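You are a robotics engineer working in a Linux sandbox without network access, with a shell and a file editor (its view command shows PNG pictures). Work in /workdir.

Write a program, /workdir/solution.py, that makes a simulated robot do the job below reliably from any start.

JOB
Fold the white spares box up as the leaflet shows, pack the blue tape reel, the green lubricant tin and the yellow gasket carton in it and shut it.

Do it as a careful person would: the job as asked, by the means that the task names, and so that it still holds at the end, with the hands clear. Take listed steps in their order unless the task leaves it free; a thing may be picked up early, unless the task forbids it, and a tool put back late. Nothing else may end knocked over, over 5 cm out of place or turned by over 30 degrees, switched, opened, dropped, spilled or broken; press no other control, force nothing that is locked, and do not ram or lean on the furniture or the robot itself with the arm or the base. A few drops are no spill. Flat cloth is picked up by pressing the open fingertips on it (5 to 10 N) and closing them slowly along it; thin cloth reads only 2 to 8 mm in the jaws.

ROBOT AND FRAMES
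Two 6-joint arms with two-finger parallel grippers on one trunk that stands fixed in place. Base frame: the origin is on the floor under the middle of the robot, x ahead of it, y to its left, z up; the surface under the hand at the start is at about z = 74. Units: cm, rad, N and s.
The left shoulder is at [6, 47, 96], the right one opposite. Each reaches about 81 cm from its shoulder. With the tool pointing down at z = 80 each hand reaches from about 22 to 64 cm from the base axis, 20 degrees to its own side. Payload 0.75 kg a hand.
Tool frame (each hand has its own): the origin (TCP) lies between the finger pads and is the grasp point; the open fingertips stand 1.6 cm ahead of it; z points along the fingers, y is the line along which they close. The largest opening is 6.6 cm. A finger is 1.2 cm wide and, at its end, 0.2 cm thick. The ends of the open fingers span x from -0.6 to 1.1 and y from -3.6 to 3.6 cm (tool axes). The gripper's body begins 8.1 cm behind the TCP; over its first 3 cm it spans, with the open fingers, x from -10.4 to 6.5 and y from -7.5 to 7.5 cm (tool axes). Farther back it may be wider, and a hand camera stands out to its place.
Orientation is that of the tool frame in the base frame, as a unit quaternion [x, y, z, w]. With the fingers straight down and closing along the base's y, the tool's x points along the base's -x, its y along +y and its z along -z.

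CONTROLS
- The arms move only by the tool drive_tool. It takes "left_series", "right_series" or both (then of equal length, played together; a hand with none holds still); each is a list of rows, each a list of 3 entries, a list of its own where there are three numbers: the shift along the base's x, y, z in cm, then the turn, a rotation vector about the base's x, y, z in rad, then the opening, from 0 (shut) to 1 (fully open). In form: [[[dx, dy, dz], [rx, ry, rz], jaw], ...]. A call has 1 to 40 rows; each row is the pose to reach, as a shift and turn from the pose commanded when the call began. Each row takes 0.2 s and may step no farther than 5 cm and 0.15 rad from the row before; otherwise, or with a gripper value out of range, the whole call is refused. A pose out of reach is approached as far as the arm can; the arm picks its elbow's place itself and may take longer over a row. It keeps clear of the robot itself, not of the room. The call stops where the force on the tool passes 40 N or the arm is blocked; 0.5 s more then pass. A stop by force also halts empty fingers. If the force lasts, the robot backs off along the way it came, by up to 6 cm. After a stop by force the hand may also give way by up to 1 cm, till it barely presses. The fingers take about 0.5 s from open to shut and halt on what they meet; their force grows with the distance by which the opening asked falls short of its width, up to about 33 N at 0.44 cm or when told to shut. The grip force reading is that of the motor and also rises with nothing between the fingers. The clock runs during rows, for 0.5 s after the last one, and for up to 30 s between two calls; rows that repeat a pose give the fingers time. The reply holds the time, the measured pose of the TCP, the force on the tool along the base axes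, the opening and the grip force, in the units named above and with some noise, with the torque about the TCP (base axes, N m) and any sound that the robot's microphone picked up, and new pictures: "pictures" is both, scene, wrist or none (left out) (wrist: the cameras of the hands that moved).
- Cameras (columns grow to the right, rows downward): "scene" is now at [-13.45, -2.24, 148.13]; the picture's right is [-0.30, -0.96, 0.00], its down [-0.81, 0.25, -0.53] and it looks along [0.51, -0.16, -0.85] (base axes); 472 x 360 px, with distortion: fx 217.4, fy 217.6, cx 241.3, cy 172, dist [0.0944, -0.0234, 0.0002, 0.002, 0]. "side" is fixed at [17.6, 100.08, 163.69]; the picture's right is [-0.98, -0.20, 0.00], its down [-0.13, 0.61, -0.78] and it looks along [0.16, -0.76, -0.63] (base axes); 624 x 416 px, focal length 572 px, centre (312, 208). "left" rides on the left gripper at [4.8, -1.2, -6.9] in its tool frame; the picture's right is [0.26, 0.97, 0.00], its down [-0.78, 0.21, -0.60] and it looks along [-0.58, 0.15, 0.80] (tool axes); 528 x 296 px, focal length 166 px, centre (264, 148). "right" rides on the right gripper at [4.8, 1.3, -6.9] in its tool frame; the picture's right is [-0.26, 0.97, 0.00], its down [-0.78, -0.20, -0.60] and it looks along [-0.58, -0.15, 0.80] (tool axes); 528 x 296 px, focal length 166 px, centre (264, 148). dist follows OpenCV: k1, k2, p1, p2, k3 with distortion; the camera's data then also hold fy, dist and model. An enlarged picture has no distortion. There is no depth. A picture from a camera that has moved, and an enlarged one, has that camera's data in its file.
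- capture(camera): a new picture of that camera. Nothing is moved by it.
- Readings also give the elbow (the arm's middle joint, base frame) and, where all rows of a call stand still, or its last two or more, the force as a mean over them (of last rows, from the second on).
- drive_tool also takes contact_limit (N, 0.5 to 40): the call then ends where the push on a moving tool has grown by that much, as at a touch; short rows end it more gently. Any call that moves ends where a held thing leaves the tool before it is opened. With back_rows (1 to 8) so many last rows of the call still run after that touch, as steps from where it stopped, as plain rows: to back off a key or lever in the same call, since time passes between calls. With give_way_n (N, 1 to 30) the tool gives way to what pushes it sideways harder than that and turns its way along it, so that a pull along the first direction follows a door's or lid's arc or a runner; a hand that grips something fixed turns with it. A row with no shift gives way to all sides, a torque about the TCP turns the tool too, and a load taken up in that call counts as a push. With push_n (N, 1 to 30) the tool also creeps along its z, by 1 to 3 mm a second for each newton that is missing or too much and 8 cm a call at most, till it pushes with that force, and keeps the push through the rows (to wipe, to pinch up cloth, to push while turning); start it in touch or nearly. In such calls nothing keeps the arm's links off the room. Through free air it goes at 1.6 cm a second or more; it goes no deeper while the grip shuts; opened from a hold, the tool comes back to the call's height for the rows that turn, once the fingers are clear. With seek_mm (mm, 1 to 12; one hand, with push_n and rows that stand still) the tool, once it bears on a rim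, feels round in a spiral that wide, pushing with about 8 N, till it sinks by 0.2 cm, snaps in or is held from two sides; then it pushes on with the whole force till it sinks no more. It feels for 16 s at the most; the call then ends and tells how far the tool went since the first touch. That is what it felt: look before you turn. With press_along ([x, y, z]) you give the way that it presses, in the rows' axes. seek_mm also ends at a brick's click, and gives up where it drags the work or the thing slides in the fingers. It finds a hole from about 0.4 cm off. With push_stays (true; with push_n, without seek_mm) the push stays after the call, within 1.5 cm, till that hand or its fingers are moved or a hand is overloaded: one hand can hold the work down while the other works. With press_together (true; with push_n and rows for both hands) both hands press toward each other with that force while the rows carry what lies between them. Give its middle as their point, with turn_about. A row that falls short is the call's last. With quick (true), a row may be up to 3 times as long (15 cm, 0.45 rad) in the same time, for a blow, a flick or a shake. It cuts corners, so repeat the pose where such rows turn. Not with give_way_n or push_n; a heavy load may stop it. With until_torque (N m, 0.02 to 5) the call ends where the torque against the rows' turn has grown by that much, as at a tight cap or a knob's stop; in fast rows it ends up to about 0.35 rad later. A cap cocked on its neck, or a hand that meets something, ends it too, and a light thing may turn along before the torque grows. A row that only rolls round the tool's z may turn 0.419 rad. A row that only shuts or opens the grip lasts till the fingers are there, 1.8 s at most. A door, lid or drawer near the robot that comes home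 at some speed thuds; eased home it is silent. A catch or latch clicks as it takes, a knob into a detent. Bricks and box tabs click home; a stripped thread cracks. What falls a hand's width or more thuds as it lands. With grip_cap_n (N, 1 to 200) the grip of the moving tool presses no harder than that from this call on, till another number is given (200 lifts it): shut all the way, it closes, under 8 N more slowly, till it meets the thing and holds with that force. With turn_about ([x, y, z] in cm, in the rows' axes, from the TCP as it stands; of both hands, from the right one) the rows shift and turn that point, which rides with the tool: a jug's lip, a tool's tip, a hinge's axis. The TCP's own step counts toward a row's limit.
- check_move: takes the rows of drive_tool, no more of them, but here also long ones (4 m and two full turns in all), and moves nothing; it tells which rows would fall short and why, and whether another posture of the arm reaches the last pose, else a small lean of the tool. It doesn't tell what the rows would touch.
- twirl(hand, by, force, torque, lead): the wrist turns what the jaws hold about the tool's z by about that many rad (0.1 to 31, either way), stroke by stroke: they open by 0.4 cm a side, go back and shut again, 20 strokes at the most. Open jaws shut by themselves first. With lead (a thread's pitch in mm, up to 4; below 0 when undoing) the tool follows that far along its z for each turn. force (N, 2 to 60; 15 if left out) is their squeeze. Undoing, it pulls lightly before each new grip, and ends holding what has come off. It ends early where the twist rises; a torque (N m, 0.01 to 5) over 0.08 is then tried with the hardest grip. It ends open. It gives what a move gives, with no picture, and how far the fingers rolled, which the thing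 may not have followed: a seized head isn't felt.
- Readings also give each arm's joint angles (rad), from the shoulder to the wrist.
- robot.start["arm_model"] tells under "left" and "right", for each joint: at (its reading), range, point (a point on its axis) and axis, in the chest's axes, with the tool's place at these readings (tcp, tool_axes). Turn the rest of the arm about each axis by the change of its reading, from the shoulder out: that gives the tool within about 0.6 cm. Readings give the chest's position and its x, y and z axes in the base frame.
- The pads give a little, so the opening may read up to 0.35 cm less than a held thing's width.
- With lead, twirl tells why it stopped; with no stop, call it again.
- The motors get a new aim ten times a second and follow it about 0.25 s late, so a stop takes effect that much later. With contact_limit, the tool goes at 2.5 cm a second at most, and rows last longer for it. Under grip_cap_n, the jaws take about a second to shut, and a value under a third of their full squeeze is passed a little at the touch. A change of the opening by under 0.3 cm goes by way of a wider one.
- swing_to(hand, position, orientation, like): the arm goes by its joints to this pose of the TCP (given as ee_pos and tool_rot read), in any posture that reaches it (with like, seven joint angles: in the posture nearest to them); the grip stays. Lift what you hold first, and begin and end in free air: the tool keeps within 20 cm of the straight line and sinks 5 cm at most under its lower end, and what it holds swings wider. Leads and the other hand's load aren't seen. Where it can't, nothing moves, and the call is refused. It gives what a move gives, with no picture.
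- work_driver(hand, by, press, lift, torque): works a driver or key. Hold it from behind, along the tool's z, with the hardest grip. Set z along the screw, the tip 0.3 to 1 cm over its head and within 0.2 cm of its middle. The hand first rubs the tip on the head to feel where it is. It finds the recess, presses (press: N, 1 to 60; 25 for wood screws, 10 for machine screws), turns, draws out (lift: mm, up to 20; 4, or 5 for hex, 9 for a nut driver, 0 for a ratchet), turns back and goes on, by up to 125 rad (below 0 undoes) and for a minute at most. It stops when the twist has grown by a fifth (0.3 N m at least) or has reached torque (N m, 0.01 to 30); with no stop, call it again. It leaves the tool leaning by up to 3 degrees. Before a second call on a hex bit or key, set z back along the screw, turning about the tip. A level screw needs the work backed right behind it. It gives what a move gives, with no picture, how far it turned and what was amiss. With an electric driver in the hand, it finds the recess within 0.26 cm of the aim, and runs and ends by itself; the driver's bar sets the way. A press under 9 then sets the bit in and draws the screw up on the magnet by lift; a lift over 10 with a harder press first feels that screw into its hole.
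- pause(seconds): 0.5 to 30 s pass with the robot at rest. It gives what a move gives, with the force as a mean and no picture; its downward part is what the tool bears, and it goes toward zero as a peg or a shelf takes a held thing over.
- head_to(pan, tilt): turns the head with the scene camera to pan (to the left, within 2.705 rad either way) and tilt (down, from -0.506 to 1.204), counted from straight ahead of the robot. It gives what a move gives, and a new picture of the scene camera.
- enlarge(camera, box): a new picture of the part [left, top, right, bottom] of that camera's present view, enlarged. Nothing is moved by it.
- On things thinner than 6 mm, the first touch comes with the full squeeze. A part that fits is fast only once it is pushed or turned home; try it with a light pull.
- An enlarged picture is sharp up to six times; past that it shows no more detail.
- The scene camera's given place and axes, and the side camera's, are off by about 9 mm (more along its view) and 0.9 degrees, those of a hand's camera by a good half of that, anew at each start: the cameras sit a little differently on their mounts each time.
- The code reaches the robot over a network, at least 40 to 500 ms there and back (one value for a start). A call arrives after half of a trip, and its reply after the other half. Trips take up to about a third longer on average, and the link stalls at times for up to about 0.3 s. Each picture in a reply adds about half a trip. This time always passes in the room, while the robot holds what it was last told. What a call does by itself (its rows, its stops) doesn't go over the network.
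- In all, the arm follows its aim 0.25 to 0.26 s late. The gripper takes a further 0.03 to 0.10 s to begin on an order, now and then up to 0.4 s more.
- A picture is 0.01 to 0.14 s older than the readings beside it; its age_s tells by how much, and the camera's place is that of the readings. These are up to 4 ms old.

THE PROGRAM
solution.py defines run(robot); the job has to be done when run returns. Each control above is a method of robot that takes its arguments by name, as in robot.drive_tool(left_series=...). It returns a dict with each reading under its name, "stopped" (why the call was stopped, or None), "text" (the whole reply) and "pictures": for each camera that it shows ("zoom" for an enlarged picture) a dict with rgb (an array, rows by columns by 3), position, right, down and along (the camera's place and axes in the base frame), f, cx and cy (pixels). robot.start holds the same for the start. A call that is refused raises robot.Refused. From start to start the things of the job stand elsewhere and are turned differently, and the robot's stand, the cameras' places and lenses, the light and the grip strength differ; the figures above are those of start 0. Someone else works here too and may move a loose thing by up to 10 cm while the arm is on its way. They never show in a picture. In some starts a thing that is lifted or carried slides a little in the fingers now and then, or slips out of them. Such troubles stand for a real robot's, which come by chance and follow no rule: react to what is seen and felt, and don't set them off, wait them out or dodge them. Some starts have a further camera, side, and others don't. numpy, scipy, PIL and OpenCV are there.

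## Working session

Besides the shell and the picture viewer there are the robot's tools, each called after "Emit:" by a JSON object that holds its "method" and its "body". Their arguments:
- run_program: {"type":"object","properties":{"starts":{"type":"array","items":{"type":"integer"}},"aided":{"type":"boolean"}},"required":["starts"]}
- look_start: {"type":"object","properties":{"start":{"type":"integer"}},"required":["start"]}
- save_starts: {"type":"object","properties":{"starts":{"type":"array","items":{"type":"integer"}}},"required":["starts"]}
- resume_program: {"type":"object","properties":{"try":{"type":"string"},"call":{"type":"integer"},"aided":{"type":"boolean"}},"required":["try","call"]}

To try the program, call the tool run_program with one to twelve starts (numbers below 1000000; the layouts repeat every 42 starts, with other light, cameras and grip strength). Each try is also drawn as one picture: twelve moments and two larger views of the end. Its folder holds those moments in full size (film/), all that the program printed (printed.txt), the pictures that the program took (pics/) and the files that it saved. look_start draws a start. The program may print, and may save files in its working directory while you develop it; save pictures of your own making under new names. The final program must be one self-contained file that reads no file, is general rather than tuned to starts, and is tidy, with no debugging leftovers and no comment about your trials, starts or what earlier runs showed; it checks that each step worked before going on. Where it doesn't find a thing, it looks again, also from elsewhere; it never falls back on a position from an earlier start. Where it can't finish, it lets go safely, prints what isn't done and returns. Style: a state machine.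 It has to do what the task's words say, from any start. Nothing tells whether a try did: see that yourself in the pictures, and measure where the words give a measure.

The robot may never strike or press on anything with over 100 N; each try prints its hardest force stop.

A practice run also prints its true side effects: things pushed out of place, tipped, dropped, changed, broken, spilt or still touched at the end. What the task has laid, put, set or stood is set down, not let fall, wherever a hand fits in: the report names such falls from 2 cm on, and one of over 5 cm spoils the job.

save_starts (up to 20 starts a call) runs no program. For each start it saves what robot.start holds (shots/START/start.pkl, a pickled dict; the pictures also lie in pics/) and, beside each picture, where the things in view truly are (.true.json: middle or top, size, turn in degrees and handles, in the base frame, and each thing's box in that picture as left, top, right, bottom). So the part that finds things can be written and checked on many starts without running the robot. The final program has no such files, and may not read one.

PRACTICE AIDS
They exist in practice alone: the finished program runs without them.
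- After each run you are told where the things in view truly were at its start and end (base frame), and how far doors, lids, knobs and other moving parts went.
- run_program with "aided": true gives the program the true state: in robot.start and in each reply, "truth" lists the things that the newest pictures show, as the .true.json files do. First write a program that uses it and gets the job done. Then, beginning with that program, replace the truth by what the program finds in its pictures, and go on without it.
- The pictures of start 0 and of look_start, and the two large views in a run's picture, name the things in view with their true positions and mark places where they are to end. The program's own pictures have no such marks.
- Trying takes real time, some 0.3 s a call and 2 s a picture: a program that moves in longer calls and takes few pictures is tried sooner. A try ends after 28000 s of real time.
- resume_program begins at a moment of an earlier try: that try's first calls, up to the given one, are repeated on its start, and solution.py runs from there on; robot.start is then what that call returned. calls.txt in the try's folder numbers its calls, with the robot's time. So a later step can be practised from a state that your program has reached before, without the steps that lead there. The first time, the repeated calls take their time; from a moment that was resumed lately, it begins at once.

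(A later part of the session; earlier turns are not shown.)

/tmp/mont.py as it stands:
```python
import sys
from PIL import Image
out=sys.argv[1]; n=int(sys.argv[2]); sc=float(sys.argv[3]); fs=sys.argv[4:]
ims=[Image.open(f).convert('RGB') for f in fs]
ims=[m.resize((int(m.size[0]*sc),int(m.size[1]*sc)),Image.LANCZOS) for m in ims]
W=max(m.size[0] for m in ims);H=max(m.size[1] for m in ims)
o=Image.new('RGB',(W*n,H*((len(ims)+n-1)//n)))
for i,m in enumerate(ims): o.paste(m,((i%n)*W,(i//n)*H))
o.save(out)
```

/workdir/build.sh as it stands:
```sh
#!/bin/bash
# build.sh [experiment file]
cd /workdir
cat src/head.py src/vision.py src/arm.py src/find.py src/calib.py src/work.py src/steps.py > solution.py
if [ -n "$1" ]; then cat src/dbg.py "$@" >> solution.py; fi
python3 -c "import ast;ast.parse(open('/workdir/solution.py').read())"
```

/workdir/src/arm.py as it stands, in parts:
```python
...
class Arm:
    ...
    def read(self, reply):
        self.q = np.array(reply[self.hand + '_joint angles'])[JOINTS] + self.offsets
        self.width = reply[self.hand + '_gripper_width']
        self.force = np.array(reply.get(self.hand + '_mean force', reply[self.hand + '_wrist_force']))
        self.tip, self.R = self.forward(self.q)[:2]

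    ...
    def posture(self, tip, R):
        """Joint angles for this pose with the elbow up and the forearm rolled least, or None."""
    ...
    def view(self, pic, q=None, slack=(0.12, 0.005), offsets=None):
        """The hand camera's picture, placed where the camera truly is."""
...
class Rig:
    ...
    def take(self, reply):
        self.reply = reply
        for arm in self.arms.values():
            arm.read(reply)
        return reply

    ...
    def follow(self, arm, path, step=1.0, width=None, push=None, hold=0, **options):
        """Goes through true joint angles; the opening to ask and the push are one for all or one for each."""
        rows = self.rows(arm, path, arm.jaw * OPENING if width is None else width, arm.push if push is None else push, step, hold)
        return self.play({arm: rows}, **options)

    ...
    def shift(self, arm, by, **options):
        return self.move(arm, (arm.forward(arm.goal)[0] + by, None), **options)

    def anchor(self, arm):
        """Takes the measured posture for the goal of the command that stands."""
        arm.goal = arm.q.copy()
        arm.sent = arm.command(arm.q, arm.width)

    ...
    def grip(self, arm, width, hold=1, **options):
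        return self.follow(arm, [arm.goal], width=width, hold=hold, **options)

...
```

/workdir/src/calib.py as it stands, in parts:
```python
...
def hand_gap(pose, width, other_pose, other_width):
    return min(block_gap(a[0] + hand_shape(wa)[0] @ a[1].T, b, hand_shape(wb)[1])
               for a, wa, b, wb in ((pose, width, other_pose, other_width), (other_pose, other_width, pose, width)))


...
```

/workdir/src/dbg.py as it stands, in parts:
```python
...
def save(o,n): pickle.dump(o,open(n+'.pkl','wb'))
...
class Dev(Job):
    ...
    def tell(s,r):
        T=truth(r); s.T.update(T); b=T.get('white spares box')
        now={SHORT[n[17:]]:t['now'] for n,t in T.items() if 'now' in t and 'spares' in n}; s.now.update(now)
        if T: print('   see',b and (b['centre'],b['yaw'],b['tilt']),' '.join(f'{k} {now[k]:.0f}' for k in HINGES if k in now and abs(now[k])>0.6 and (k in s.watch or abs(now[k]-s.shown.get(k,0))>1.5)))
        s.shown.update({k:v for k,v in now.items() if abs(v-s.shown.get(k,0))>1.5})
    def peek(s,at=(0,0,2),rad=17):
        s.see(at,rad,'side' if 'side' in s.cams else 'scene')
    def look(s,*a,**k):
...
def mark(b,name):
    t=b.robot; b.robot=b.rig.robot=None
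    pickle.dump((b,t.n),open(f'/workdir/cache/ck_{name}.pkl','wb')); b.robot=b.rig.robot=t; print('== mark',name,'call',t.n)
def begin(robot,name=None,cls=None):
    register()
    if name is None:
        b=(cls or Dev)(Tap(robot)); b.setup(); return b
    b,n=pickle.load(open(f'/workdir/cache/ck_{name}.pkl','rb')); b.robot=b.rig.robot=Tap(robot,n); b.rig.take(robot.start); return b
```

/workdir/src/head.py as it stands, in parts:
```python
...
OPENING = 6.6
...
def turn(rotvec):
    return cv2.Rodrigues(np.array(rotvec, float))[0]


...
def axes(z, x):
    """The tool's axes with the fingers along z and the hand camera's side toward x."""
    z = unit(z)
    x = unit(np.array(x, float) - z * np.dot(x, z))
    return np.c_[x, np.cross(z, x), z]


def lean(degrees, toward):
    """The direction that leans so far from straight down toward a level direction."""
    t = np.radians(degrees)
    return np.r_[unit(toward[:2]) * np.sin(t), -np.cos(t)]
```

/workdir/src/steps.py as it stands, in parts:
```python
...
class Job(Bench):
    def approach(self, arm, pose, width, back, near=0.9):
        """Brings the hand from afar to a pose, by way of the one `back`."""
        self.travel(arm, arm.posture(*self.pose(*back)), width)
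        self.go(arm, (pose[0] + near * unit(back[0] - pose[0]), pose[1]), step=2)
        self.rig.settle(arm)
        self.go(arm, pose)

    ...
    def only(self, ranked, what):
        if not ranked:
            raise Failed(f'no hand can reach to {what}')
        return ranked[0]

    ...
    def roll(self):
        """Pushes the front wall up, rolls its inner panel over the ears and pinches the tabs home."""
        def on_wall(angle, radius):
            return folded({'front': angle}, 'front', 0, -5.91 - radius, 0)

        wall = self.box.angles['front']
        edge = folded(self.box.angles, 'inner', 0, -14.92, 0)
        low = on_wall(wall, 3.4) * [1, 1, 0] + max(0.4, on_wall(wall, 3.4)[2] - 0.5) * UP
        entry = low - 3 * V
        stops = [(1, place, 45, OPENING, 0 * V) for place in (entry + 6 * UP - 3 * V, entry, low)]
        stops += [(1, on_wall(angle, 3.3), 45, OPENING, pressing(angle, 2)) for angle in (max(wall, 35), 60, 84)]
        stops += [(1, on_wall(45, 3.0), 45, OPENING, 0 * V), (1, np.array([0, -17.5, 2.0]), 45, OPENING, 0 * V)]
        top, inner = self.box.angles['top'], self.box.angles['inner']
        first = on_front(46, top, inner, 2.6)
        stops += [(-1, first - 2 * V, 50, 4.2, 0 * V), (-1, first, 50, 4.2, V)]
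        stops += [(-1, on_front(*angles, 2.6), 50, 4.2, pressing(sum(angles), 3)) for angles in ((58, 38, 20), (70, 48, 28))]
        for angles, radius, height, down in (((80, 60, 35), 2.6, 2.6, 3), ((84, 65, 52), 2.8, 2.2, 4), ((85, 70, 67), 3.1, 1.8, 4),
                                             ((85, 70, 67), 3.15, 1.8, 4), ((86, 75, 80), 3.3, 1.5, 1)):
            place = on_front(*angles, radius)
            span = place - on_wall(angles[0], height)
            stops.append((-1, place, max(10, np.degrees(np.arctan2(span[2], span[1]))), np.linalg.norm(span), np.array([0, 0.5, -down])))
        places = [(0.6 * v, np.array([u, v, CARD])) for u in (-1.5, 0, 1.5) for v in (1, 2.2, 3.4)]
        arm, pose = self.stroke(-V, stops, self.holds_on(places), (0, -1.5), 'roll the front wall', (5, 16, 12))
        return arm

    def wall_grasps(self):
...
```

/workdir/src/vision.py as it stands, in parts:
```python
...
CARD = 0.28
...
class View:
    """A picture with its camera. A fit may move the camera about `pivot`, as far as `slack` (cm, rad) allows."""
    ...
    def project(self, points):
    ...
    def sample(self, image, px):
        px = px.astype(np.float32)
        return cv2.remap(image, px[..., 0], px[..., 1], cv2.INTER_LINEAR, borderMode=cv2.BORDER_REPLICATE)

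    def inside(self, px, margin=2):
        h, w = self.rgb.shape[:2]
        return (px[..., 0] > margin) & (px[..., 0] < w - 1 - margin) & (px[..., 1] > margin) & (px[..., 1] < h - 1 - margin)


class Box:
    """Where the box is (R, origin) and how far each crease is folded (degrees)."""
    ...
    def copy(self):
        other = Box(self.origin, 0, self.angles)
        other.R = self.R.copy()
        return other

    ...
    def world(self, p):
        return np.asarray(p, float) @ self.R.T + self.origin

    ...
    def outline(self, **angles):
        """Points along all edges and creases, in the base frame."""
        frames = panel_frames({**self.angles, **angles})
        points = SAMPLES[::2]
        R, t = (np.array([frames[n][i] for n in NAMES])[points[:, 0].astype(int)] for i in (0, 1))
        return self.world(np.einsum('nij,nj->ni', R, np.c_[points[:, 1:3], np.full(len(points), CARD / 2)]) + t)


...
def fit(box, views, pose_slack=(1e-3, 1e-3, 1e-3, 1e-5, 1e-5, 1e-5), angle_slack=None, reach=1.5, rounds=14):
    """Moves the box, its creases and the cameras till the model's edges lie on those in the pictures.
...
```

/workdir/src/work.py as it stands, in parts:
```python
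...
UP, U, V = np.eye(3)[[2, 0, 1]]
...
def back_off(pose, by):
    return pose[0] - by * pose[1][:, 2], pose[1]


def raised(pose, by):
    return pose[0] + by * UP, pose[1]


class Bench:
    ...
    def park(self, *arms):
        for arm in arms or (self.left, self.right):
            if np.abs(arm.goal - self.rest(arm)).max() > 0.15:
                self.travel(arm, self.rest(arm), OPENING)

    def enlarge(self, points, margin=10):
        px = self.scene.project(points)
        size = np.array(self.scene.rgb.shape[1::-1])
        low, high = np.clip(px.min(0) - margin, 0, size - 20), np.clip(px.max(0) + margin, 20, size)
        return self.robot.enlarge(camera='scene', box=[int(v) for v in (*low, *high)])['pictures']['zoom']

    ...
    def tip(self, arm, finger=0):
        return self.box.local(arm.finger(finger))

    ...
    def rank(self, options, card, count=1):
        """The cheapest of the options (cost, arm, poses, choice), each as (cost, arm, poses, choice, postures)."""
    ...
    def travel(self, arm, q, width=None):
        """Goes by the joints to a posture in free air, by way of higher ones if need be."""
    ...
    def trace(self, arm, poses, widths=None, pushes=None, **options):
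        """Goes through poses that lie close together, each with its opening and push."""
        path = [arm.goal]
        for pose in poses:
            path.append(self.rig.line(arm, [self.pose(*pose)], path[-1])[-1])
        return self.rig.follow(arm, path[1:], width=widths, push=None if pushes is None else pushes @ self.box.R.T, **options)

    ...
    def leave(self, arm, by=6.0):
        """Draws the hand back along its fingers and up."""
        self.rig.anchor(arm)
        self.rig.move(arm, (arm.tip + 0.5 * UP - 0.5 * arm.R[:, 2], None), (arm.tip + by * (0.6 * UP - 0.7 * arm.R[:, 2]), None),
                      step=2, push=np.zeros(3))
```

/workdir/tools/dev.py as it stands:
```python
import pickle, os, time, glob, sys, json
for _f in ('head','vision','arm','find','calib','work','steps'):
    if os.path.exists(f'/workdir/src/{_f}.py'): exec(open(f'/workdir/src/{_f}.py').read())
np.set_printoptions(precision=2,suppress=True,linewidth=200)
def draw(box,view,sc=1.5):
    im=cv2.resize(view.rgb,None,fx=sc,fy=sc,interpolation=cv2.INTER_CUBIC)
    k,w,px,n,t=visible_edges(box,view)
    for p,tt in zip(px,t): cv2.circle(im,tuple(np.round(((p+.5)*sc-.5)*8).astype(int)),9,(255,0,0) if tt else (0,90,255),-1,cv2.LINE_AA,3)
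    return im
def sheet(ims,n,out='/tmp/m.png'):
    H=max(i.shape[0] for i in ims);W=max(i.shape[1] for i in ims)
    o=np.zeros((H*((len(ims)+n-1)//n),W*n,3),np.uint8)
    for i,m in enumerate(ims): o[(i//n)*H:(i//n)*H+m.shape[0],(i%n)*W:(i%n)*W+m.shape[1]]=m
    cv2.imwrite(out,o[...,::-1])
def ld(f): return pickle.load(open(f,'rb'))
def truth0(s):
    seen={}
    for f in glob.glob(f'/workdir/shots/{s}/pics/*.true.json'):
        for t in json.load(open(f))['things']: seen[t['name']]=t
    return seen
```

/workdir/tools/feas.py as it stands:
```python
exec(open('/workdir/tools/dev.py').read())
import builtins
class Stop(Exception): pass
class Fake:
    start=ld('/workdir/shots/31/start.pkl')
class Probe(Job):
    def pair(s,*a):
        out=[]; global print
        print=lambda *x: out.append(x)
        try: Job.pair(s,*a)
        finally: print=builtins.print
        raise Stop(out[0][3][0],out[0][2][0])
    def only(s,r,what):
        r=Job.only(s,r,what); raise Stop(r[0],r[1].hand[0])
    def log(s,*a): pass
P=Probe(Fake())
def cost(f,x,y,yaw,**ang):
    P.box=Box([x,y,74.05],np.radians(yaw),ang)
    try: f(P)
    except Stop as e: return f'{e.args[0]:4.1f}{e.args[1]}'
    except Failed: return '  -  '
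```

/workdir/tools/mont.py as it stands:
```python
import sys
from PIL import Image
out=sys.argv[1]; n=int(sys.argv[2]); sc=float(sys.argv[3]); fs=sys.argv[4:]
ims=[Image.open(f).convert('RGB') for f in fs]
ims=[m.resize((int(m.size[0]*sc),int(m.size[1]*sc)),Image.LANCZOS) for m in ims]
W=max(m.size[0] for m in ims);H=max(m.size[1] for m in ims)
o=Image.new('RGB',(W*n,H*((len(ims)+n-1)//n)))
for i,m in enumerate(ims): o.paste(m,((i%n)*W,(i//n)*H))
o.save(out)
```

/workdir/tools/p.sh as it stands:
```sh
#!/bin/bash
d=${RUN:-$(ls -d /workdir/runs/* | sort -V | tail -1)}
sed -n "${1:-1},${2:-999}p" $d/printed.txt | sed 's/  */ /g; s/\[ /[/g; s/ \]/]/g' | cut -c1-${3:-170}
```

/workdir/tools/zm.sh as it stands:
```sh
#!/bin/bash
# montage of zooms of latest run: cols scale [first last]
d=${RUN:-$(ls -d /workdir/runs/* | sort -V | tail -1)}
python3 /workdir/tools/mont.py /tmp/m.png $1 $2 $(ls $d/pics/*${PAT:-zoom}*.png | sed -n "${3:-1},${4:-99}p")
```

Emit:
{"method": "resume_program", "body": {"try": "050_start31", "call": 316, "aided": true}}

```text
start 31: the program ran to its end; ended at 731 s after 18 calls; force stops 0; side effects: spares box is still touched; spares box front is still touched; spares box inner is still touched; picture: runs/052_start31/film.png
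truly, at the start (base frame, cm): white spares box middle [33.6, -0.5, 74.1], turned -74.0 degrees; blue tape reel middle [49.9, -18.2, 74.8], turned -95.0 degrees; white spares box inside top [33.7, -0.5, 74.3], turned -74.0 degrees; green lubricant tin middle [34.8, -20.5, 74.9], turned -124.0 degrees; yellow gasket carton middle [58.3, -18.8, 74.9], turned 120.0 degrees; black diffuser middle [36.1, -34.2, 75.2], turned -90.0 degrees; black diffuser middle [27.3, -34.2, 75.2], turned -90.0 degrees; black diffuser middle [44.9, -34.2, 75.2], turned -90.0 degrees; white spares box back wall middle [41.3, 1.8, 74.1], turned to -0.0 degrees (shut 90.0, open 0.0); white spares box left side middle [30.4, 10.3, 74.1], turned to 0.0 degrees (shut 90.0, open 0.0); white spares box left back ear middle [38.1, 12.6, 74.1], turned to 0.0 degrees (shut 90.0, open 0.0); cream impeller middle [36.1, -43.0, 75.0], turned -73.0 degrees; white spares box front wall middle [25.8, -2.8, 74.1], turned to -0.0 degrees (shut 90.0, open 0.0); white spares box left front ear middle [22.4, 8.0, 74.1], turned to -0.0 degrees (shut 90.0, open 0.0); white spares box wall top middle [23.4, -3.5, 74.1], turned to -0.0 degrees (shut 90.0, open 0.0); cream impeller middle [27.3, -43.0, 75.0], turned -90.0 degrees
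truly, at the end (base frame, cm): white spares box middle [33.5, 1.2, 81.3], turned 0.0 degrees; blue tape reel middle [49.9, -18.2, 74.8], turned -95.0 degrees; white spares box inside top [33.5, 1.4, 81.5], turned 0.0 degrees; green lubricant tin middle [34.8, -20.5, 74.9], turned -124.0 degrees; yellow gasket carton middle [58.3, -18.8, 74.9], turned 120.0 degrees; white spares box inner wall middle [33.5, -2.9, 84.1], turned to 62.1 degrees (shut 90.0, open 0.0); white spares box front wall middle [33.5, -4.8, 83.6], turned to 87.0 degrees (shut 90.0, open 0.0); white spares box wall top middle [33.5, -4.5, 85.8], turned to 84.0 degrees (shut 90.0, open 0.0); white spares box back wall middle [33.5, 9.3, 81.1], turned to -0.2 degrees (shut 90.0, open 0.0); white spares box lid middle [33.4, 16.8, 81.0], turned to 0.2 degrees (shut 90.0, open 0.0); white spares box right back ear middle [40.2, 7.0, 83.3], turned to 86.0 degrees (shut 90.0, open 0.0); white spares box left back ear middle [26.7, 7.5, 83.3], turned to 74.1 degrees (shut 90.0, open 0.0); white spares box right side middle [42.6, 1.2, 83.4], turned to 90.4 degrees (shut 90.0, open 0.0); white spares box left side middle [24.4, 1.2, 83.5], turned to 90.4 degrees (shut 90.0, open 0.0); white spares box right lid wing middle [43.7, 17.1, 80.9], turned to 0.1 degrees (shut 90.0, open 0.0); white spares box left lid wing middle [23.2, 17.1, 81.0], turned to 0.1 degrees (shut 90.0, open 0.0)
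truly, parts that move: white spares box back wall turns from 90 (shut) to 0 (open) degrees: -0 at the start, -0.2 to 0.7 on the way, -0.2 at the end; white spares box left side turns from 90 (shut) to 0 (open) degrees: 0 at the start, 0 to 90.5 on the way, 90.4 at the end; white spares box left back ear turns from 90 (shut) to 0 (open) degrees: 0 at the start, 0 to 74.1 on the way, 74.1 at the end; white spares box front wall turns from 90 (shut) to 0 (open) degrees: -0 at the start, -0 to 90.4 on the way, 87 at the end; white spares box left front ear turns from 90 (shut) to 0 (open) degrees: -0 at the start, -0 to 91.2 on the way, 89.4 at the end; white spares box wall top turns from 90 (shut) to 0 (open) degrees: -0 at the start, -0 to 98 on the way, 84 at the end; white spares box inner wall turns from 90 (shut) to 0 (open) degrees: 44.1 at the start, 44.1 to 75.5 on the way, 62.1 at the end; white spares box right back ear turns from 90 (shut) to 0 (open) degrees: 86 at the start, 86 to 86 on the way, 86 at the end
 r [ 0.13 -6.2   1.97] [ 0.12 -3.4   1.98] goal [-0.   -4.95  2.1 ] F [-4. -5.  6.] w 2.8 ff 0.9
   see ([33.1, 3.2, 74.1], 3.0, 0) sideR 90 sideL 90 earBR 86 earBL 74 earFL 90 front 90 top 98 inner 44
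 r [ 0.06 -6.74  1.99] [ 0.05 -3.58  1.52] goal [-0.   -4.94  1.82] F [-4. -7.  6.] w 3.19 ff 2.8
   see ([33.1, 2.8, 74.1], 2.0, 0) front 90 top 98 inner 47
 r [ 0.04 -6.18  1.93] [ 0.05 -3.95  1.62] goal [-0.   -5.19  1.64] F [7. 7. 2.] w 2.25 ff 18.4
   see ([33.2, 3.3, 74.1], 1.0, 0) front 90 top 95 inner 61
 r [-0.01 -6.15  1.91] [-0.02 -4.22  1.8 ] goal [-0.   -5.4   1.53] F [4. 6. 4.] w 1.93 ff 20.8
   see ([33.1, 3.3, 74.1], 1.0, 0) front 89 top 93 inner 67
 r [ 0.04 -6.09  1.87] [ 0.03 -4.36  1.87] goal [-0.   -5.58  1.4 ] F [3. 5. 8.] w 1.73 ff 17.0
   see ([33.1, 3.3, 74.1], 1.0, 0) front 88 top 87 inner 75
 r [ 0.05 -6.09  1.82] [ 0.04 -4.37  1.83] goal [-0.   -5.58  1.2 ] F [-3. -1. 26.] w 1.72 ff 16.7
   see ([33.1, 3.3, 74.1], 1.0, 0) front 88 top 87 inner 76
 r [-0.47 -7.97  0.39] [-0.43 -4.82  0.32] goal [-0.  -5.5  2.2] F [5. 8. 0.] w 3.16 ff 6.7
   see ([32.9, 1.4, 74.2], 0.0, 0) front 87 top 85 inner 62
   see ([33.5, 1.2, 81.3], 0.0, 1) front 87 top 84 inner 62
== mark front call 334
```

```bash
cd /workdir && python3 - <<'E'
s=open('src/steps.py').read()
s=s.replace("""((80, 60, 35), 2.6, 2.6, 3), ((84, 65, 52), 2.8, 2.2, 4), ((85, 70, 67), 3.1, 1.8, 4),
                                             ((85, 70, 67), 3.15, 1.8, 4), ((86, 75, 80), 3.3, 1.5, 1)):""",
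"""((80, 40, 55), 2.6, 2.6, 3), ((84, 35, 82), 2.8, 2.2, 5), ((85, 35, 102), 3.1, 1.8, 7),
                                             ((85, 35, 102), 3.15, 1.8, 7), ((86, 45, 113), 3.2, 1.5, 4)):""")
s=s.replace("""(0, -1.5), 'roll the front wall', (5, 16, 12))
        return arm
""","""(-3.5, -2.5), 'roll the front wall', (5, 16, 12))
        return arm, pose

    def seat(self, arm, pose):
        \"\"\"Pinches the double wall upright, and presses on its top with the other hand till the tabs are in their slots.\"\"\"
        other = self.other(arm)
        self.rig.anchor(arm)
        self.rig.follow(arm, [arm.goal], push=np.zeros(3))
        self.leave(other, 9)
        for v, slant, width in ((-4.2, 3, 1.9), (-5.0, -1, 1.1)):
            self.rig.anchor(arm)
            self.trace(arm, [pose((-1, np.array([0, v, 1.9]), slant, width, None))], width - 0.1, -2 * UP, hold=1); self.log(arm); self.peek((0, -6, 3), 12)
        self.box.origin += self.box.R @ V * (self.tip(arm)[1] + 5.55)
        options = []
        for u, slant, swing, roll in product((7, 5, 3), (50, 58), (0, 15, -15, 30, -30), range(0, 360, 45)):
            z = lean(slant, turn(UP * np.radians(swing)) @ -V)
            R = turn(z * np.radians(roll)) @ axes(z, UP)
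            press = (np.array([u, -5.4, 5.9]) + 1.2 * z, R)
            gap = hand_gap(self.pose(*press), 0.0, (arm.tip, arm.R), 1.0)
            options.append((np.exp((2.0 - gap) / 0.5) + (swing / 25) ** 2, other, [back_off(raised(press, 2), 5), press], (u, slant, swing, roll)))
        cost, _, poses, choice, _ = self.only(self.rank(options, self.box.outline(front=90, top=90, inner=90)), 'press the front wall home')
        print('   seat', round(cost, 1), choice)
        self.approach(other, poses[1], 0, poses[0])
        return other
""")
open('src/steps.py','w').write(s)
E
cat > /tmp/e.py <<'E'
def run(robot):
    b=begin(robot,'cr'); rig=b.rig; L,Rr=b.left,b.right; robot=b.robot
    for a in (L,Rr): rig.anchor(a)
    b.watch=('front','top','inner')
    b.look()
    arm,pose=b.roll()
    b.box.angles.update(front=90,top=60,inner=120)
    o=b.seat(arm,pose); mark(b,'pinch')
    pk=lambda: (b.log(o),b.log(arm), b.peek((0,-6,3),12))
    pk()
    for f in (10,18,26,34):
        rig.anchor(o); rig.shift(o,-0.2*UP,push=-f*UP,hold=1); pk()
    b.leave(o); pk()
    rig.grip(arm,OPENING)
    b.leave(arm); b.look(); mark(b,'front')
E
./build.sh /tmp/e.py
cat > /tmp/t.py <<'E'
exec(open('/workdir/tools/feas.py').read())
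A=dict(sideL=80,sideR=88,earFL=84,earFR=84,earBL=80,earBR=84,front=22,top=9,inner=36)
for x in (33,35,37):
    print(x,[cost(lambda p:p.roll(),x,y,0,**A) for y in (0,4,8)])
E
python3 /tmp/t.py
```

```text
33 [' 5.2r', ' 5.3r', ' 5.3r']
35 [' 5.0r', ' 5.1r', ' 6.3r']
37 [' 4.9r', ' 4.9r', ' 6.1r']
```

Emit:
{"method": "resume_program", "body": {"try": "047_start31", "call": 276, "aided": true}}

```text
start 31: the program ran to its end; ended at 754 s after 71 calls; force stops 1, the hardest at 46 N; side effects: none; picture: runs/053_start31/film.png
truly, at the start (base frame, cm): white spares box middle [33.6, -0.5, 74.1], turned -74.0 degrees; blue tape reel middle [49.9, -18.2, 74.8], turned -95.0 degrees; white spares box inside top [33.7, -0.5, 74.3], turned -74.0 degrees; green lubricant tin middle [34.8, -20.5, 74.9], turned -124.0 degrees; yellow gasket carton middle [58.3, -18.8, 74.9], turned 120.0 degrees; black diffuser middle [36.1, -34.2, 75.2], turned -90.0 degrees; black diffuser middle [27.3, -34.2, 75.2], turned -90.0 degrees; black diffuser middle [44.9, -34.2, 75.2], turned -90.0 degrees; white spares box back wall middle [41.3, 1.8, 74.1], turned to -0.0 degrees (shut 90.0, open 0.0); white spares box left side middle [30.4, 10.3, 74.1], turned to 0.0 degrees (shut 90.0, open 0.0); white spares box left back ear middle [38.1, 12.6, 74.1], turned to 0.0 degrees (shut 90.0, open 0.0); cream impeller middle [36.1, -43.0, 75.0], turned -73.0 degrees; white spares box front wall middle [25.8, -2.8, 74.1], turned to -0.0 degrees (shut 90.0, open 0.0); white spares box left front ear middle [22.4, 8.0, 74.1], turned to -0.0 degrees (shut 90.0, open 0.0); white spares box wall top middle [23.4, -3.5, 74.1], turned to -0.0 degrees (shut 90.0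, open 0.0); cream impeller middle [27.3, -43.0, 75.0], turned -90.0 degrees
truly, at the end (base frame, cm): white spares box middle [33.1, 4.5, 74.1], turned 3.0 degrees; blue tape reel middle [49.9, -18.2, 74.8], turned -95.0 degrees; white spares box inside top [33.1, 4.7, 74.3], turned 3.0 degrees; green lubricant tin middle [34.8, -20.5, 74.9], turned -124.0 degrees; yellow gasket carton middle [58.3, -18.8, 74.9], turned 120.0 degrees; white spares box inner wall middle [33.5, -2.0, 78.9], turned to 74.8 degrees (shut 90.0, open 0.0); white spares box wall top middle [33.6, -4.0, 77.9], turned to 34.0 degrees (shut 90.0, open 0.0); white spares box left front ear middle [26.9, -1.5, 76.4], turned to 88.5 degrees (shut 90.0, open 0.0); white spares box front wall middle [33.5, -2.7, 75.9], turned to 52.4 degrees (shut 90.0, open 0.0); white spares box right front ear middle [39.9, -0.7, 76.4], turned to 88.6 degrees (shut 90.0, open 0.0); white spares box right side middle [42.3, 5.0, 76.3], turned to 88.3 degrees (shut 90.0, open 0.0); white spares box left side middle [23.9, 4.0, 76.3], turned to 88.2 degrees (shut 90.0, open 0.0); white spares box right back ear middle [39.6, 10.6, 76.4], turned to 86.0 degrees (shut 90.0, open 0.0); white spares box left back ear middle [25.9, 10.4, 76.4], turned to 74.1 degrees (shut 90.0, open 0.0); white spares box back wall middle [32.7, 12.6, 74.1], turned to 0.0 degrees (shut 90.0, open 0.0); white spares box right lid wing middle [42.5, 20.9, 74.2], turned to 0.1 degrees (shut 90.0, open 0.0)
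truly, parts that move: white spares box back wall turns from 90 (shut) to 0 (open) degrees: -0 at the start, -0 to 0.8 on the way, 0 at the end; white spares box left side turns from 90 (shut) to 0 (open) degrees: 0 at the start, 0 to 88.2 on the way, 88.2 at the end; white spares box left back ear turns from 90 (shut) to 0 (open) degrees: 0 at the start, 0 to 74.1 on the way, 74.1 at the end; white spares box front wall turns from 90 (shut) to 0 (open) degrees: -0 at the start, -0 to 90.6 on the way, 52.4 at the end; white spares box left front ear turns from 90 (shut) to 0 (open) degrees: -0 at the start, -0 to 91.9 on the way, 88.5 at the end; white spares box wall top turns from 90 (shut) to 0 (open) degrees: -0 at the start, -0 to 63.1 on the way, 34 at the end; white spares box inner wall turns from 90 (shut) to 0 (open) degrees: 35.7 at the start, 29.9 to 127 on the way, 74.8 at the end; white spares box right front ear turns from 90 (shut) to 0 (open) degrees: 84.4 at the start, 84.4 to 90.1 on the way, 88.6 at the end
0, 0) front 89 top 17 inner 117
   STOP 321 stopped in row 3 (right hand): the held thing left the tool; the commanded pose is now the measured one
[-4.2  2.1] [-3.6  2.8] [-6.3  1.8] [2. 2. 2.]   see ([32.7, 4.2, 74.1], 3.0, 0) front 90 top 17 inner 118
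 r [-3.49 -6.11  1.85] [-3.49 -4.19  1.96] goal [-3.5  -5.15  1.85] F [-3. -5.  5.] w 1.92 ff 5.7
   see ([32.7, 4.5, 74.1], 3.0, 0) sideL 86 front 90 top 29 inner 126
 r [-3.41 -6.35  1.93] [-3.4  -4.76  1.89] goal [-3.5  -5.55  1.91] F [-4. -6.  2.] w 1.59 ff 17.4
   see ([32.8, 4.1, 74.1], 3.0, 0) front 91 top 37 inner 126
   seat 6.9 (7, 58, -30, 135)
== mark pinch call 333
 l [ 6.46 -6.43  5.64] goal [ 6.48 -6.28  5.26] F [-6.  5.  2.] w 0.0 ff 18.1
 r [-3.38 -6.2   1.93] [-3.37 -4.93  1.89] goal [-3.5  -5.54  1.91] F [ 0. -2.  4.] w 1.27 ff 8.8
   see ([32.9, 4.3, 74.1], 2.0, 0) front 91 top 46 inner 124
 l [ 6.48 -6.4   5.28] goal [ 6.46 -6.43  5.44] F [-2. -3. 18.] w 0.0 ff 18.8
 r [-3.36 -6.16  1.92] [-3.35 -5.    1.89] goal [-3.5  -5.54  1.91] F [-1. -1.  3.] w 1.16 ff 6.5
   see ([32.9, 4.3, 74.1], 2.0, 0) front 91 top 51 inner 122
   STOP 337 stopped in row 4 (right hand): the held thing left the tool; the commanded pose is now the measured one
 l [ 6.35 -6.35  5.17] goal [ 6.35 -6.35  5.17] F [-1. -0.  1.] w 0.0 ff 18.3
 r [-3.4  -6.78  1.87] [-3.38 -4.5   1.8 ] goal [-3.5  -5.54  1.91] F [-1. -1. -0.] w 2.28 ff 0.9
   see ([32.8, 4.4, 74.2], 4.0, 0) sideL 88 front 90 top 58 inner 118
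   STOP 339 stopped in row 6 (right hand): the held thing left the tool; the commanded pose is now the measured one
 l [ 6.2  -6.37  5.33] goal [ 6.2  -6.37  5.33] F [-1.  0.  0.] w 0.0 ff 18.4
 r [-3.44 -6.25  1.85] [-3.43 -5.17  1.82] goal [-3.5  -5.54  1.91] F [1. 1. 0.] w 1.08 ff 2.6
   see ([32.7, 4.4, 74.1], 4.0, 0) front 90 top 63 inner 114
   STOP 341 stopped in row 9 (left hand): the force on the tool passed its limit at 46 N (the readings are from after the 
 l [ 6.28 -5.9   4.76] goal [ 6.28 -5.9   4.76] F [-0.  0.  0.] w 0.0 ff 0.1
 r [-3.53 -6.18  1.85] [-3.52 -5.14  1.82] goal [-3.52 -5.66  1.84] F [-2. -2. -0.] w 1.04 ff 2.7
   see ([32.1, 4.8, 74.2], 9.0, 0) front 90 top 60 inner 119
 l [ 7.8  -3.52 10.89] goal [ 7.6  -3.77 11.73] F [-0.  0. -2.] w 0.0 ff 0.0
 r [-3.2  -5.75  2.59] [-3.19 -4.72  2.58] goal [-3.52 -5.66  1.84] F [-0.  1.  2.] w 1.03 ff 2.4
   see ([33.1, 4.7, 74.6], 3.0, 2) front 90 top 57 inner 119
   see ([33.1, 4.5, 74.1], 3.0, 0) front 52 top 34 inner 75
== mark front call 347
```

```bash
cd /workdir && tools/p.sh 14 24 200; ls runs/0{0,1,2,3}*/pics | grep -c . ; grep -l slot -r shots/31/pics/*.json runs/053_start31/*.txt 2>/dev/null | head; ls runs | head -60 | tr '\n' ' '; python3 - <<'E'
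import json,glob
for f in glob.glob('/workdir/shots/31/pics/*.true.json')[:4]:
    for t in json.load(open(f))['things']:
        if 'inner' in t['name'] or 'wall top' in t['name'] or 'front wall' in t['name']: print(t)
E
```

```text
[-3.4 4.1] [-3.5 3.9] [-6.5 2.] [-3. -4. 6.] see ([32.7, 4.5, 74.1], 2.0, 0) sideL 82 earFL 92 front 91 top 20 inner 99
 STOP 317 stopped in row 8 (right hand): the held thing left the tool; the commanded pose is now the measured one
[-3.6 3.] [-3.3 3.2] [-6.2 2.] [1. 0. -0.] see ([32.8, 4.4, 74.2], 3.0, 0) sideL 84 earFL 89 front 88 top 17 inner 112
[-3.5 3.] [-3.6 2.9] [-6.3 1.9] [2. 3. 2.] see ([32.7, 4.3, 74.1], 3.0, 0) front 89 top 17 inner 117
 STOP 321 stopped in row 3 (right hand): the held thing left the tool; the commanded pose is now the measured one
[-4.2 2.1] [-3.6 2.8] [-6.3 1.8] [2. 2. 2.] see ([32.7, 4.2, 74.1], 3.0, 0) front 90 top 17 inner 118
 r [-3.49 -6.11 1.85] [-3.49 -4.19 1.96] goal [-3.5 -5.15 1.85] F [-3. -5. 5.] w 1.92 ff 5.7
 see ([32.7, 4.5, 74.1], 3.0, 0) sideL 86 front 90 top 29 inner 126
 r [-3.41 -6.35 1.93] [-3.4 -4.76 1.89] goal [-3.5 -5.55 1.91] F [-4. -6. 2.] w 1.59 ff 17.4
 see ([32.8, 4.1, 74.1], 3.0, 0) front 91 top 37 inner 126
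 seat 6.9 (7, 58, -30, 135)
1172
004_start0 005_start10 006_start0 007_start0 008_start31 009_start34 009_start40 010_start40 011_start31 012_start31 013_start31 014_start31 015_start31 016_start31 017_start31 018_start31 019_start31 020_start31 021_start31 022_start31 023_start10 024_start10 025_start10 026_start10 027_start10 027_start31 028_start10 029_start10 030_start10 031_start10 032_start31 033_start31 034_start31 035_start31 036_start31 037_start31 038_start31 039_start31 040_start31 041_start31 042_start31 043_start31 044_start31 045_start31 046_start31 047_start31 048_start31 049_start31 050_start31 051_start31 052_start31 053_start31 {'name': 'white spares box front wall', 'centre': [25.8, -2.8, 74.1], 'moves': 'turns', 'axis': [-0.28, 0.96, 0.0], 'pivot': [27.9, -2.2, 74.1], 'now': -0.0, 'shut_open': [90.0, 0.0], 'box': [224, 261, 318, 316]}
{'name': 'white spares box wall top', 'centre': [23.4, -3.5, 74.1], 'moves': 'turns', 'axis': [-0.28, 0.96, 0.0], 'pivot': [23.8, -3.4, 74.1], 'now': -0.0, 'shut_open': [90.0, 0.0], 'box': [225, 279, 307, 317]}
{'name': 'white spares box front wall', 'centre': [25.8, -2.8, 74.1], 'moves': 'turns', 'axis': [-0.28, 0.96, 0.0], 'pivot': [27.9, -2.2, 74.1], 'now': -0.0, 'shut_open': [90.0, 0.0], 'box': [187, 206, 227, 236]}
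{'name': 'white spares box wall top', 'centre': [23.4, -3.5, 74.1], 'moves': 'turns', 'axis': [-0.28, 0.96, 0.0], 'pivot': [23.8, -3.4, 74.1], 'now': -0.0, 'shut_open': [90.0, 0.0], 'box': [200, 213, 227, 232]}
{'name': 'white spares box front wall', 'centre': [25.8, -2.8, 74.1], 'moves': 'turns', 'axis': [-0.28, 0.96, 0.0], 'pivot': [27.9, -2.2, 74.1], 'now': -0.0, 'shut_open': [90.0, 0.0]}
{'name': 'white spares box wall top', 'centre': [23.4, -3.5, 74.1], 'moves': 'turns', 'axis': [-0.28, 0.96, 0.0], 'pivot': [23.8, -3.4, 74.1], 'now': -0.0, 'shut_open': [90.0, 0.0]}
{'name': 'white spares box front wall', 'centre': [25.8, -2.8, 74.1], 'moves': 'turns', 'axis': [-0.28, 0.96, 0.0], 'pivot': [27.9, -2.2, 74.1], 'now': -0.0, 'shut_open': [90.0, 0.0], 'box': [175, 0, 214, 4]}
{'name': 'white spares box wall top', 'centre': [23.4, -3.5, 74.1], 'moves': 'turns', 'axis': [-0.28, 0.96, 0.0], 'pivot': [23.8, -3.4, 74.1], 'now': -0.0, 'shut_open': [90.0, 0.0]}
```

```bash
cd /workdir && tools/zm.sh 3 0.72 16 24; ls runs/053_start31/pics | wc -l
```

```text
52
```

View /tmp/m.png

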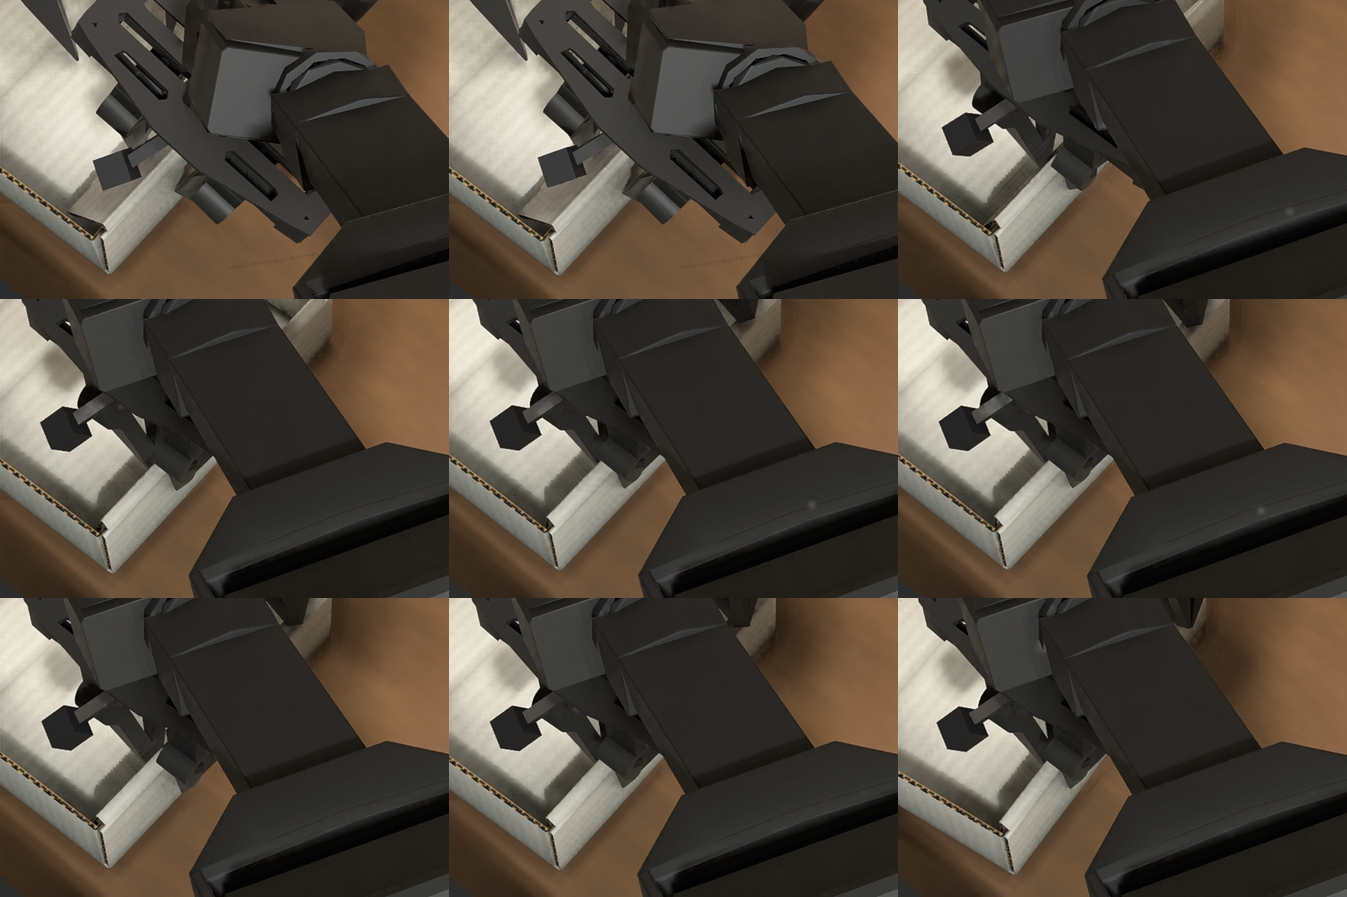

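```bash
cd /workdir && cat > /tmp/t2.py <<'E'
exec(open('/workdir/tools/dev.py').read())
from PIL import Image
best=[]
for s in list(range(42)):
    st=ld(f'/workdir/shots/{s}/start.pkl'); T=truth0(s); b=T['white spares box']
    for h in ('left','right'):
        v=View(st['pictures'][h]); box=Box([*b['centre'][:2],74.0],np.radians(b['yaw']))
        P=box.world([[5,-5.3,.28],[-5,-5.3,.28],[5,-15,.28],[-5,-15,.28]]); px=v.project(P)
        if v.inside(px).all(): best.append((np.linalg.norm(v.project(box.world([5,-4.3,.28]))-px[0]),s,h))
best.sort(reverse=True); print(best[:6])
import glob
for d in ('011_start31','012_start31','013_start31','023_start10','024_start10'): print(d,sorted(os.path.basename(f) for f in glob.glob(f'runs/{d}/pics/*.png'))[:40], glob.glob(f'runs/{d}/*.pkl')[:4])
E
python3 /tmp/t2.py
```

```text
[(np.float64(5.782163766138667), 32, 'left'), (np.float64(5.135133601291913), 10, 'right'), (np.float64(4.999818828051008), 40, 'left'), (np.float64(4.606639635718061), 15, 'left'), (np.float64(4.578610540123888), 27, 'left'), (np.float64(4.238261409750006), 10, 'left')]
011_start31 ['000_left.png', '000_right.png', '000_scene.png', '000_side.png', '003_scene.png', '004_zoom.png', '005_left.png', '007_zoom.png', '008_left.png', '010_zoom.png', '011_left.png', '013_left.png', '015_left.png', '018_right.png', '019_zoom.png', '020_right.png', '022_zoom.png', '023_right.png', '025_right.png', '027_right.png', '044_zoom.png', '047_zoom.png', '050_zoom.png', '053_zoom.png', '055_zoom.png', '057_zoom.png'] []
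012_start31 ['000_left.png', '000_right.png', '000_scene.png', '000_side.png', '001_scene.png', '020_zoom.png', '025_zoom.png', '027_zoom.png', '029_zoom.png', '032_zoom.png', '034_zoom.png'] []
013_start31 ['000_left.png', '000_right.png', '000_scene.png', '000_side.png', '001_scene.png', '024_zoom.png', '026_zoom.png', '028_zoom.png', '030_zoom.png', '032_zoom.png'] []
023_start10 ['000_left.png', '000_right.png', '000_scene.png', '000_side.png'] []
024_start10 ['000_left.png', '000_right.png', '000_scene.png', '000_side.png', '003_scene.png', '004_zoom.png', '005_left.png', '007_zoom.png', '008_left.png', '010_zoom.png', '011_left.png', '013_left.png', '015_left.png', '018_right.png', '019_zoom.png', '020_right.png', '022_zoom.png', '023_right.png', '025_right.png', '027_right.png', '043_zoom.png'] ['runs/024_start10/look031.pkl']
```

```bash
cd /workdir && cat > /tmp/e.py <<'E'
def run(robot):
    b=begin(robot,'lf2'); rig=b.rig; L,Rr=b.left,b.right; robot=b.robot
    for a in (L,Rr): rig.anchor(a)
    b.look(); b.park(L)
    from PIL import Image
    for i,(tip,z,x) in enumerate([((2.5,-9,5.),lean(10,V),-V),((2.5,-13,3.),lean(10,V),-V)]):
        q=Rr.posture(*b.pose(np.array(tip),axes(z,x)))
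        if q is None: q=Rr.posture(*b.pose(np.array(tip),axes(z,U)))
        b.travel(Rr,q,OPENING); rig.take(robot.pause(seconds=1))
        pic=robot.enlarge(camera='right',box=[100,20,430,206])['pictures']['zoom']
        v=Rr.view(pic,slack=(0.5,0.02)); print(fit(b.box.copy(),[v],reach=0.8)[:2],v.twist)
        save((v,b.box),f'v{i}')
        uu,vv=np.meshgrid(np.arange(-2,12,0.02),np.arange(-3,-17,-0.02))
        im=v.sample(v.rgb,v.project(b.box.world(np.dstack([uu,vv,0*uu+CARD]))))
        for y in (-5,-5.5,-6,-10,-10.5,-11,-14.5,-15,-15.5): im[int((-3-y)/0.02),::12]=(255,0,0)
        Image.fromarray(im).save(f'rect{i}.png')
E
./build.sh /tmp/e.py
```

```text
(no output)
```

Emit:
{"method": "resume_program", "body": {"try": "043_start31", "call": 231, "aided": true}}

```text
start 31: the program ran to its end; ended at 611 s after 7 calls; force stops 0; side effects: none; picture: runs/054_start31/film.png
truly, at the start (base frame, cm): white spares box middle [33.6, -0.5, 74.1], turned -74.0 degrees; blue tape reel middle [49.9, -18.2, 74.8], turned -95.0 degrees; white spares box inside top [33.7, -0.5, 74.3], turned -74.0 degrees; green lubricant tin middle [34.8, -20.5, 74.9], turned -124.0 degrees; yellow gasket carton middle [58.3, -18.8, 74.9], turned 120.0 degrees; black diffuser middle [36.1, -34.2, 75.2], turned -90.0 degrees; black diffuser middle [27.3, -34.2, 75.2], turned -90.0 degrees; black diffuser middle [44.9, -34.2, 75.2], turned -90.0 degrees; white spares box back wall middle [41.3, 1.8, 74.1], turned to -0.0 degrees (shut 90.0, open 0.0); white spares box left side middle [30.4, 10.3, 74.1], turned to 0.0 degrees (shut 90.0, open 0.0); white spares box left back ear middle [38.1, 12.6, 74.1], turned to 0.0 degrees (shut 90.0,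 open 0.0); cream impeller middle [36.1, -43.0, 75.0], turned -73.0 degrees; white spares box front wall middle [25.8, -2.8, 74.1], turned to -0.0 degrees (shut 90.0, open 0.0); white spares box left front ear middle [22.4, 8.0, 74.1], turned to -0.0 degrees (shut 90.0, open 0.0); white spares box wall top middle [23.4, -3.5, 74.1], turned to -0.0 degrees (shut 90.0, open 0.0); cream impeller middle [27.3, -43.0, 75.0], turned -90.0 degrees
truly, at the end (base frame, cm): white spares box middle [33.5, 2.4, 74.2], turned 1.0 degrees; blue tape reel middle [49.9, -18.2, 74.8], turned -95.0 degrees; white spares box inside top [33.5, 2.6, 74.3], turned 1.0 degrees; green lubricant tin middle [34.8, -20.5, 74.9], turned -124.0 degrees; yellow gasket carton middle [58.3, -18.8, 74.9], turned 120.0 degrees; white spares box inner wall middle [33.9, -10.6, 74.2], turned to -0.4 degrees (shut 90.0, open 0.0); white spares box wall top middle [33.8, -8.2, 74.2], turned to 1.4 degrees (shut 90.0, open 0.0); white spares box front wall middle [33.7, -5.7, 74.2], turned to -0.0 degrees (shut 90.0, open 0.0); white spares box right front ear middle [40.2, -3.4, 76.4], turned to 82.4 degrees (shut 90.0, open 0.0); white spares box left front ear middle [26.8, -3.6, 76.8], turned to 83.7 degrees (shut 90.0, open 0.0); white spares box right side middle [42.7, 2.6, 76.3], turned to 88.6 degrees (shut 90.0, open 0.0); white spares box left side middle [24.0, 2.1, 76.3], turned to 78.6 degrees (shut 90.0, open 0.0); white spares box right back ear middle [40.2, 8.3, 76.3], turned to 86.0 degrees (shut 90.0, open 0.0); white spares box left back ear middle [26.1, 8.5, 76.7], turned to 73.7 degrees (shut 90.0, open 0.0); white spares box back wall middle [33.3, 10.5, 74.2], turned to -0.0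 degrees (shut 90.0, open 0.0); black diffuser middle [36.1, -34.2, 75.2], turned -90.0 degrees
truly, parts that move: white spares box back wall turns from 90 (shut) to 0 (open) degrees: -0 at the start, -0 to -0 on the way, -0 at the end; white spares box left side turns from 90 (shut) to 0 (open) degrees: 0 at the start, 0 to 78.6 on the way, 78.6 at the end; white spares box left back ear turns from 90 (shut) to 0 (open) degrees: 0 at the start, 0 to 73.7 on the way, 73.7 at the end; white spares box front wall turns from 90 (shut) to 0 (open) degrees: -0 at the start, -0 to -0 on the way, -0 at the end; white spares box left front ear turns from 90 (shut) to 0 (open) degrees: -0 at the start, -0 to 83.7 on the way, 83.7 at the end; white spares box wall top turns from 90 (shut) to 0 (open) degrees: -0 at the start, -0 to 1.4 on the way, 1.4 at the end; white spares box inner wall turns from 90 (shut) to 0 (open) degrees: -0.4 at the start, -0.4 to -0.4 on the way, -0.4 at the end; white spares box right front ear turns from 90 (shut) to 0 (open) degrees: 82.4 at the start, 82.4 to 82.4 on the way, 82.4 at the end
   see ([33.5, 2.4, 74.2], 1.0, 0) sideR 89 sideL 79 earBR 86 earBL 74 earFR 82 earFL 84
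   travel via 3 1.6 1.3
(np.float64(0.7692307692307693), np.int64(60)) [ 0.02  0.08  0.06 -0.01 -0.    0.02]
(np.float64(0.7333333333333333), np.int64(44)) [ 0.07  0.11  0.11 -0.   -0.01  0.01]
```

```bash
cd /workdir && d=$(ls -d runs/* | sort -V | tail -1); python3 tools/mont.py /tmp/m.png 2 1 $d/rect0.png $d/rect1.png
```

```text
(no output)
```

View /tmp/m.png

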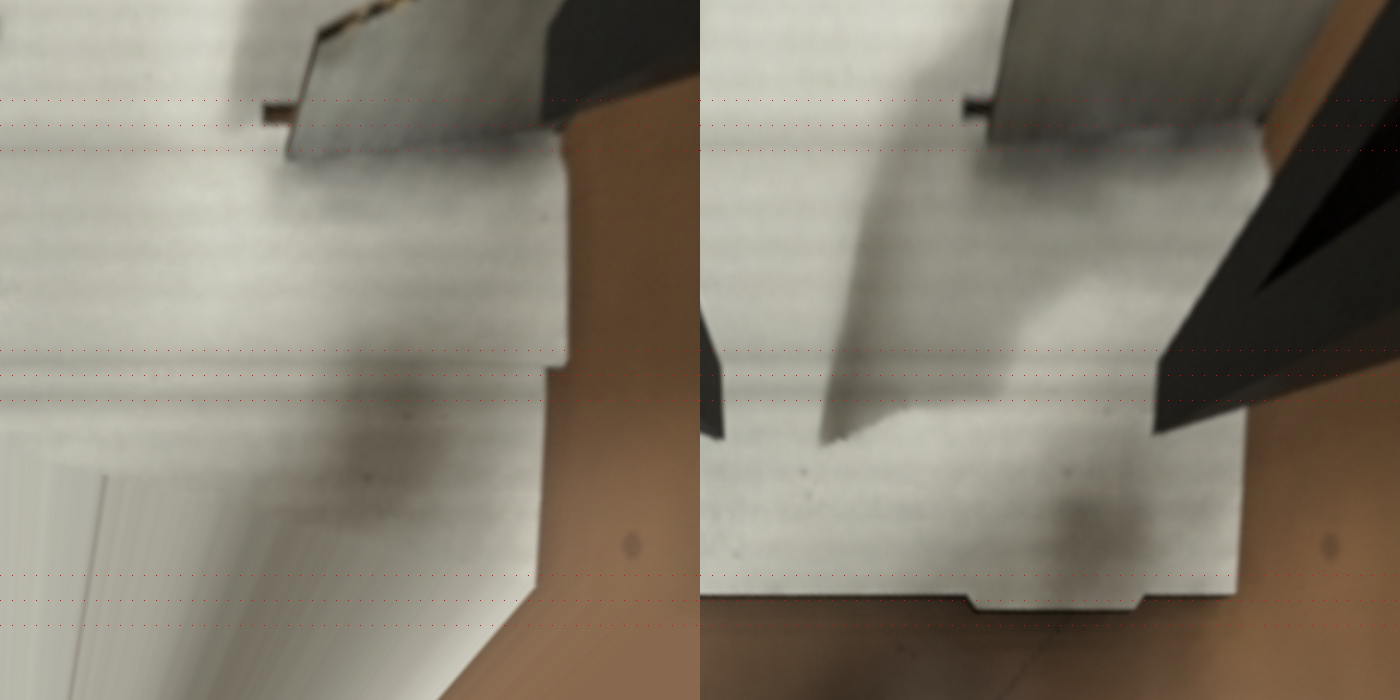

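```bash
cd /workdir && sed -i "s/f'{k} {now\[k\]:.0f}' for k in HINGES/f'{k} {now[k]:.{int(k in s.watch)}f}' for k in HINGES/" src/dbg.py && cat > /tmp/e.py <<'E'
def run(robot):
    b=begin(robot,'pinch'); rig=b.rig; L,Rr=b.left,b.right; robot=b.robot
    arm,o=Rr,L
    for a in (L,Rr): rig.anchor(a)
    b.watch=('front','top','inner')
    pk=lambda: (b.log(o),b.log(arm), b.peek((0,-6,3),12))
    rig.grip(arm,0,grip_cap_n=12); pk()
    for f in (10,17,24,30):
        rig.anchor(o); rig.shift(o,-0.1*UP,push=-f*UP,hold=1); pk()
        if b.now['top']>80: break
    if b.now['top']<80:
        rig.anchor(arm); rig.grip(arm,0,grip_cap_n=200); pk()
        rig.anchor(arm); rig.shift(arm,-0.2*UP,push=-20*UP,hold=1); pk()
    b.leave(o); pk()
    rig.anchor(arm); rig.follow(arm,[arm.goal],push=np.zeros(3),width=OPENING,hold=2)
    b.leave(arm); b.look(); mark(b,'front')
E
./build.sh /tmp/e.py
```

```text
(no output)
```

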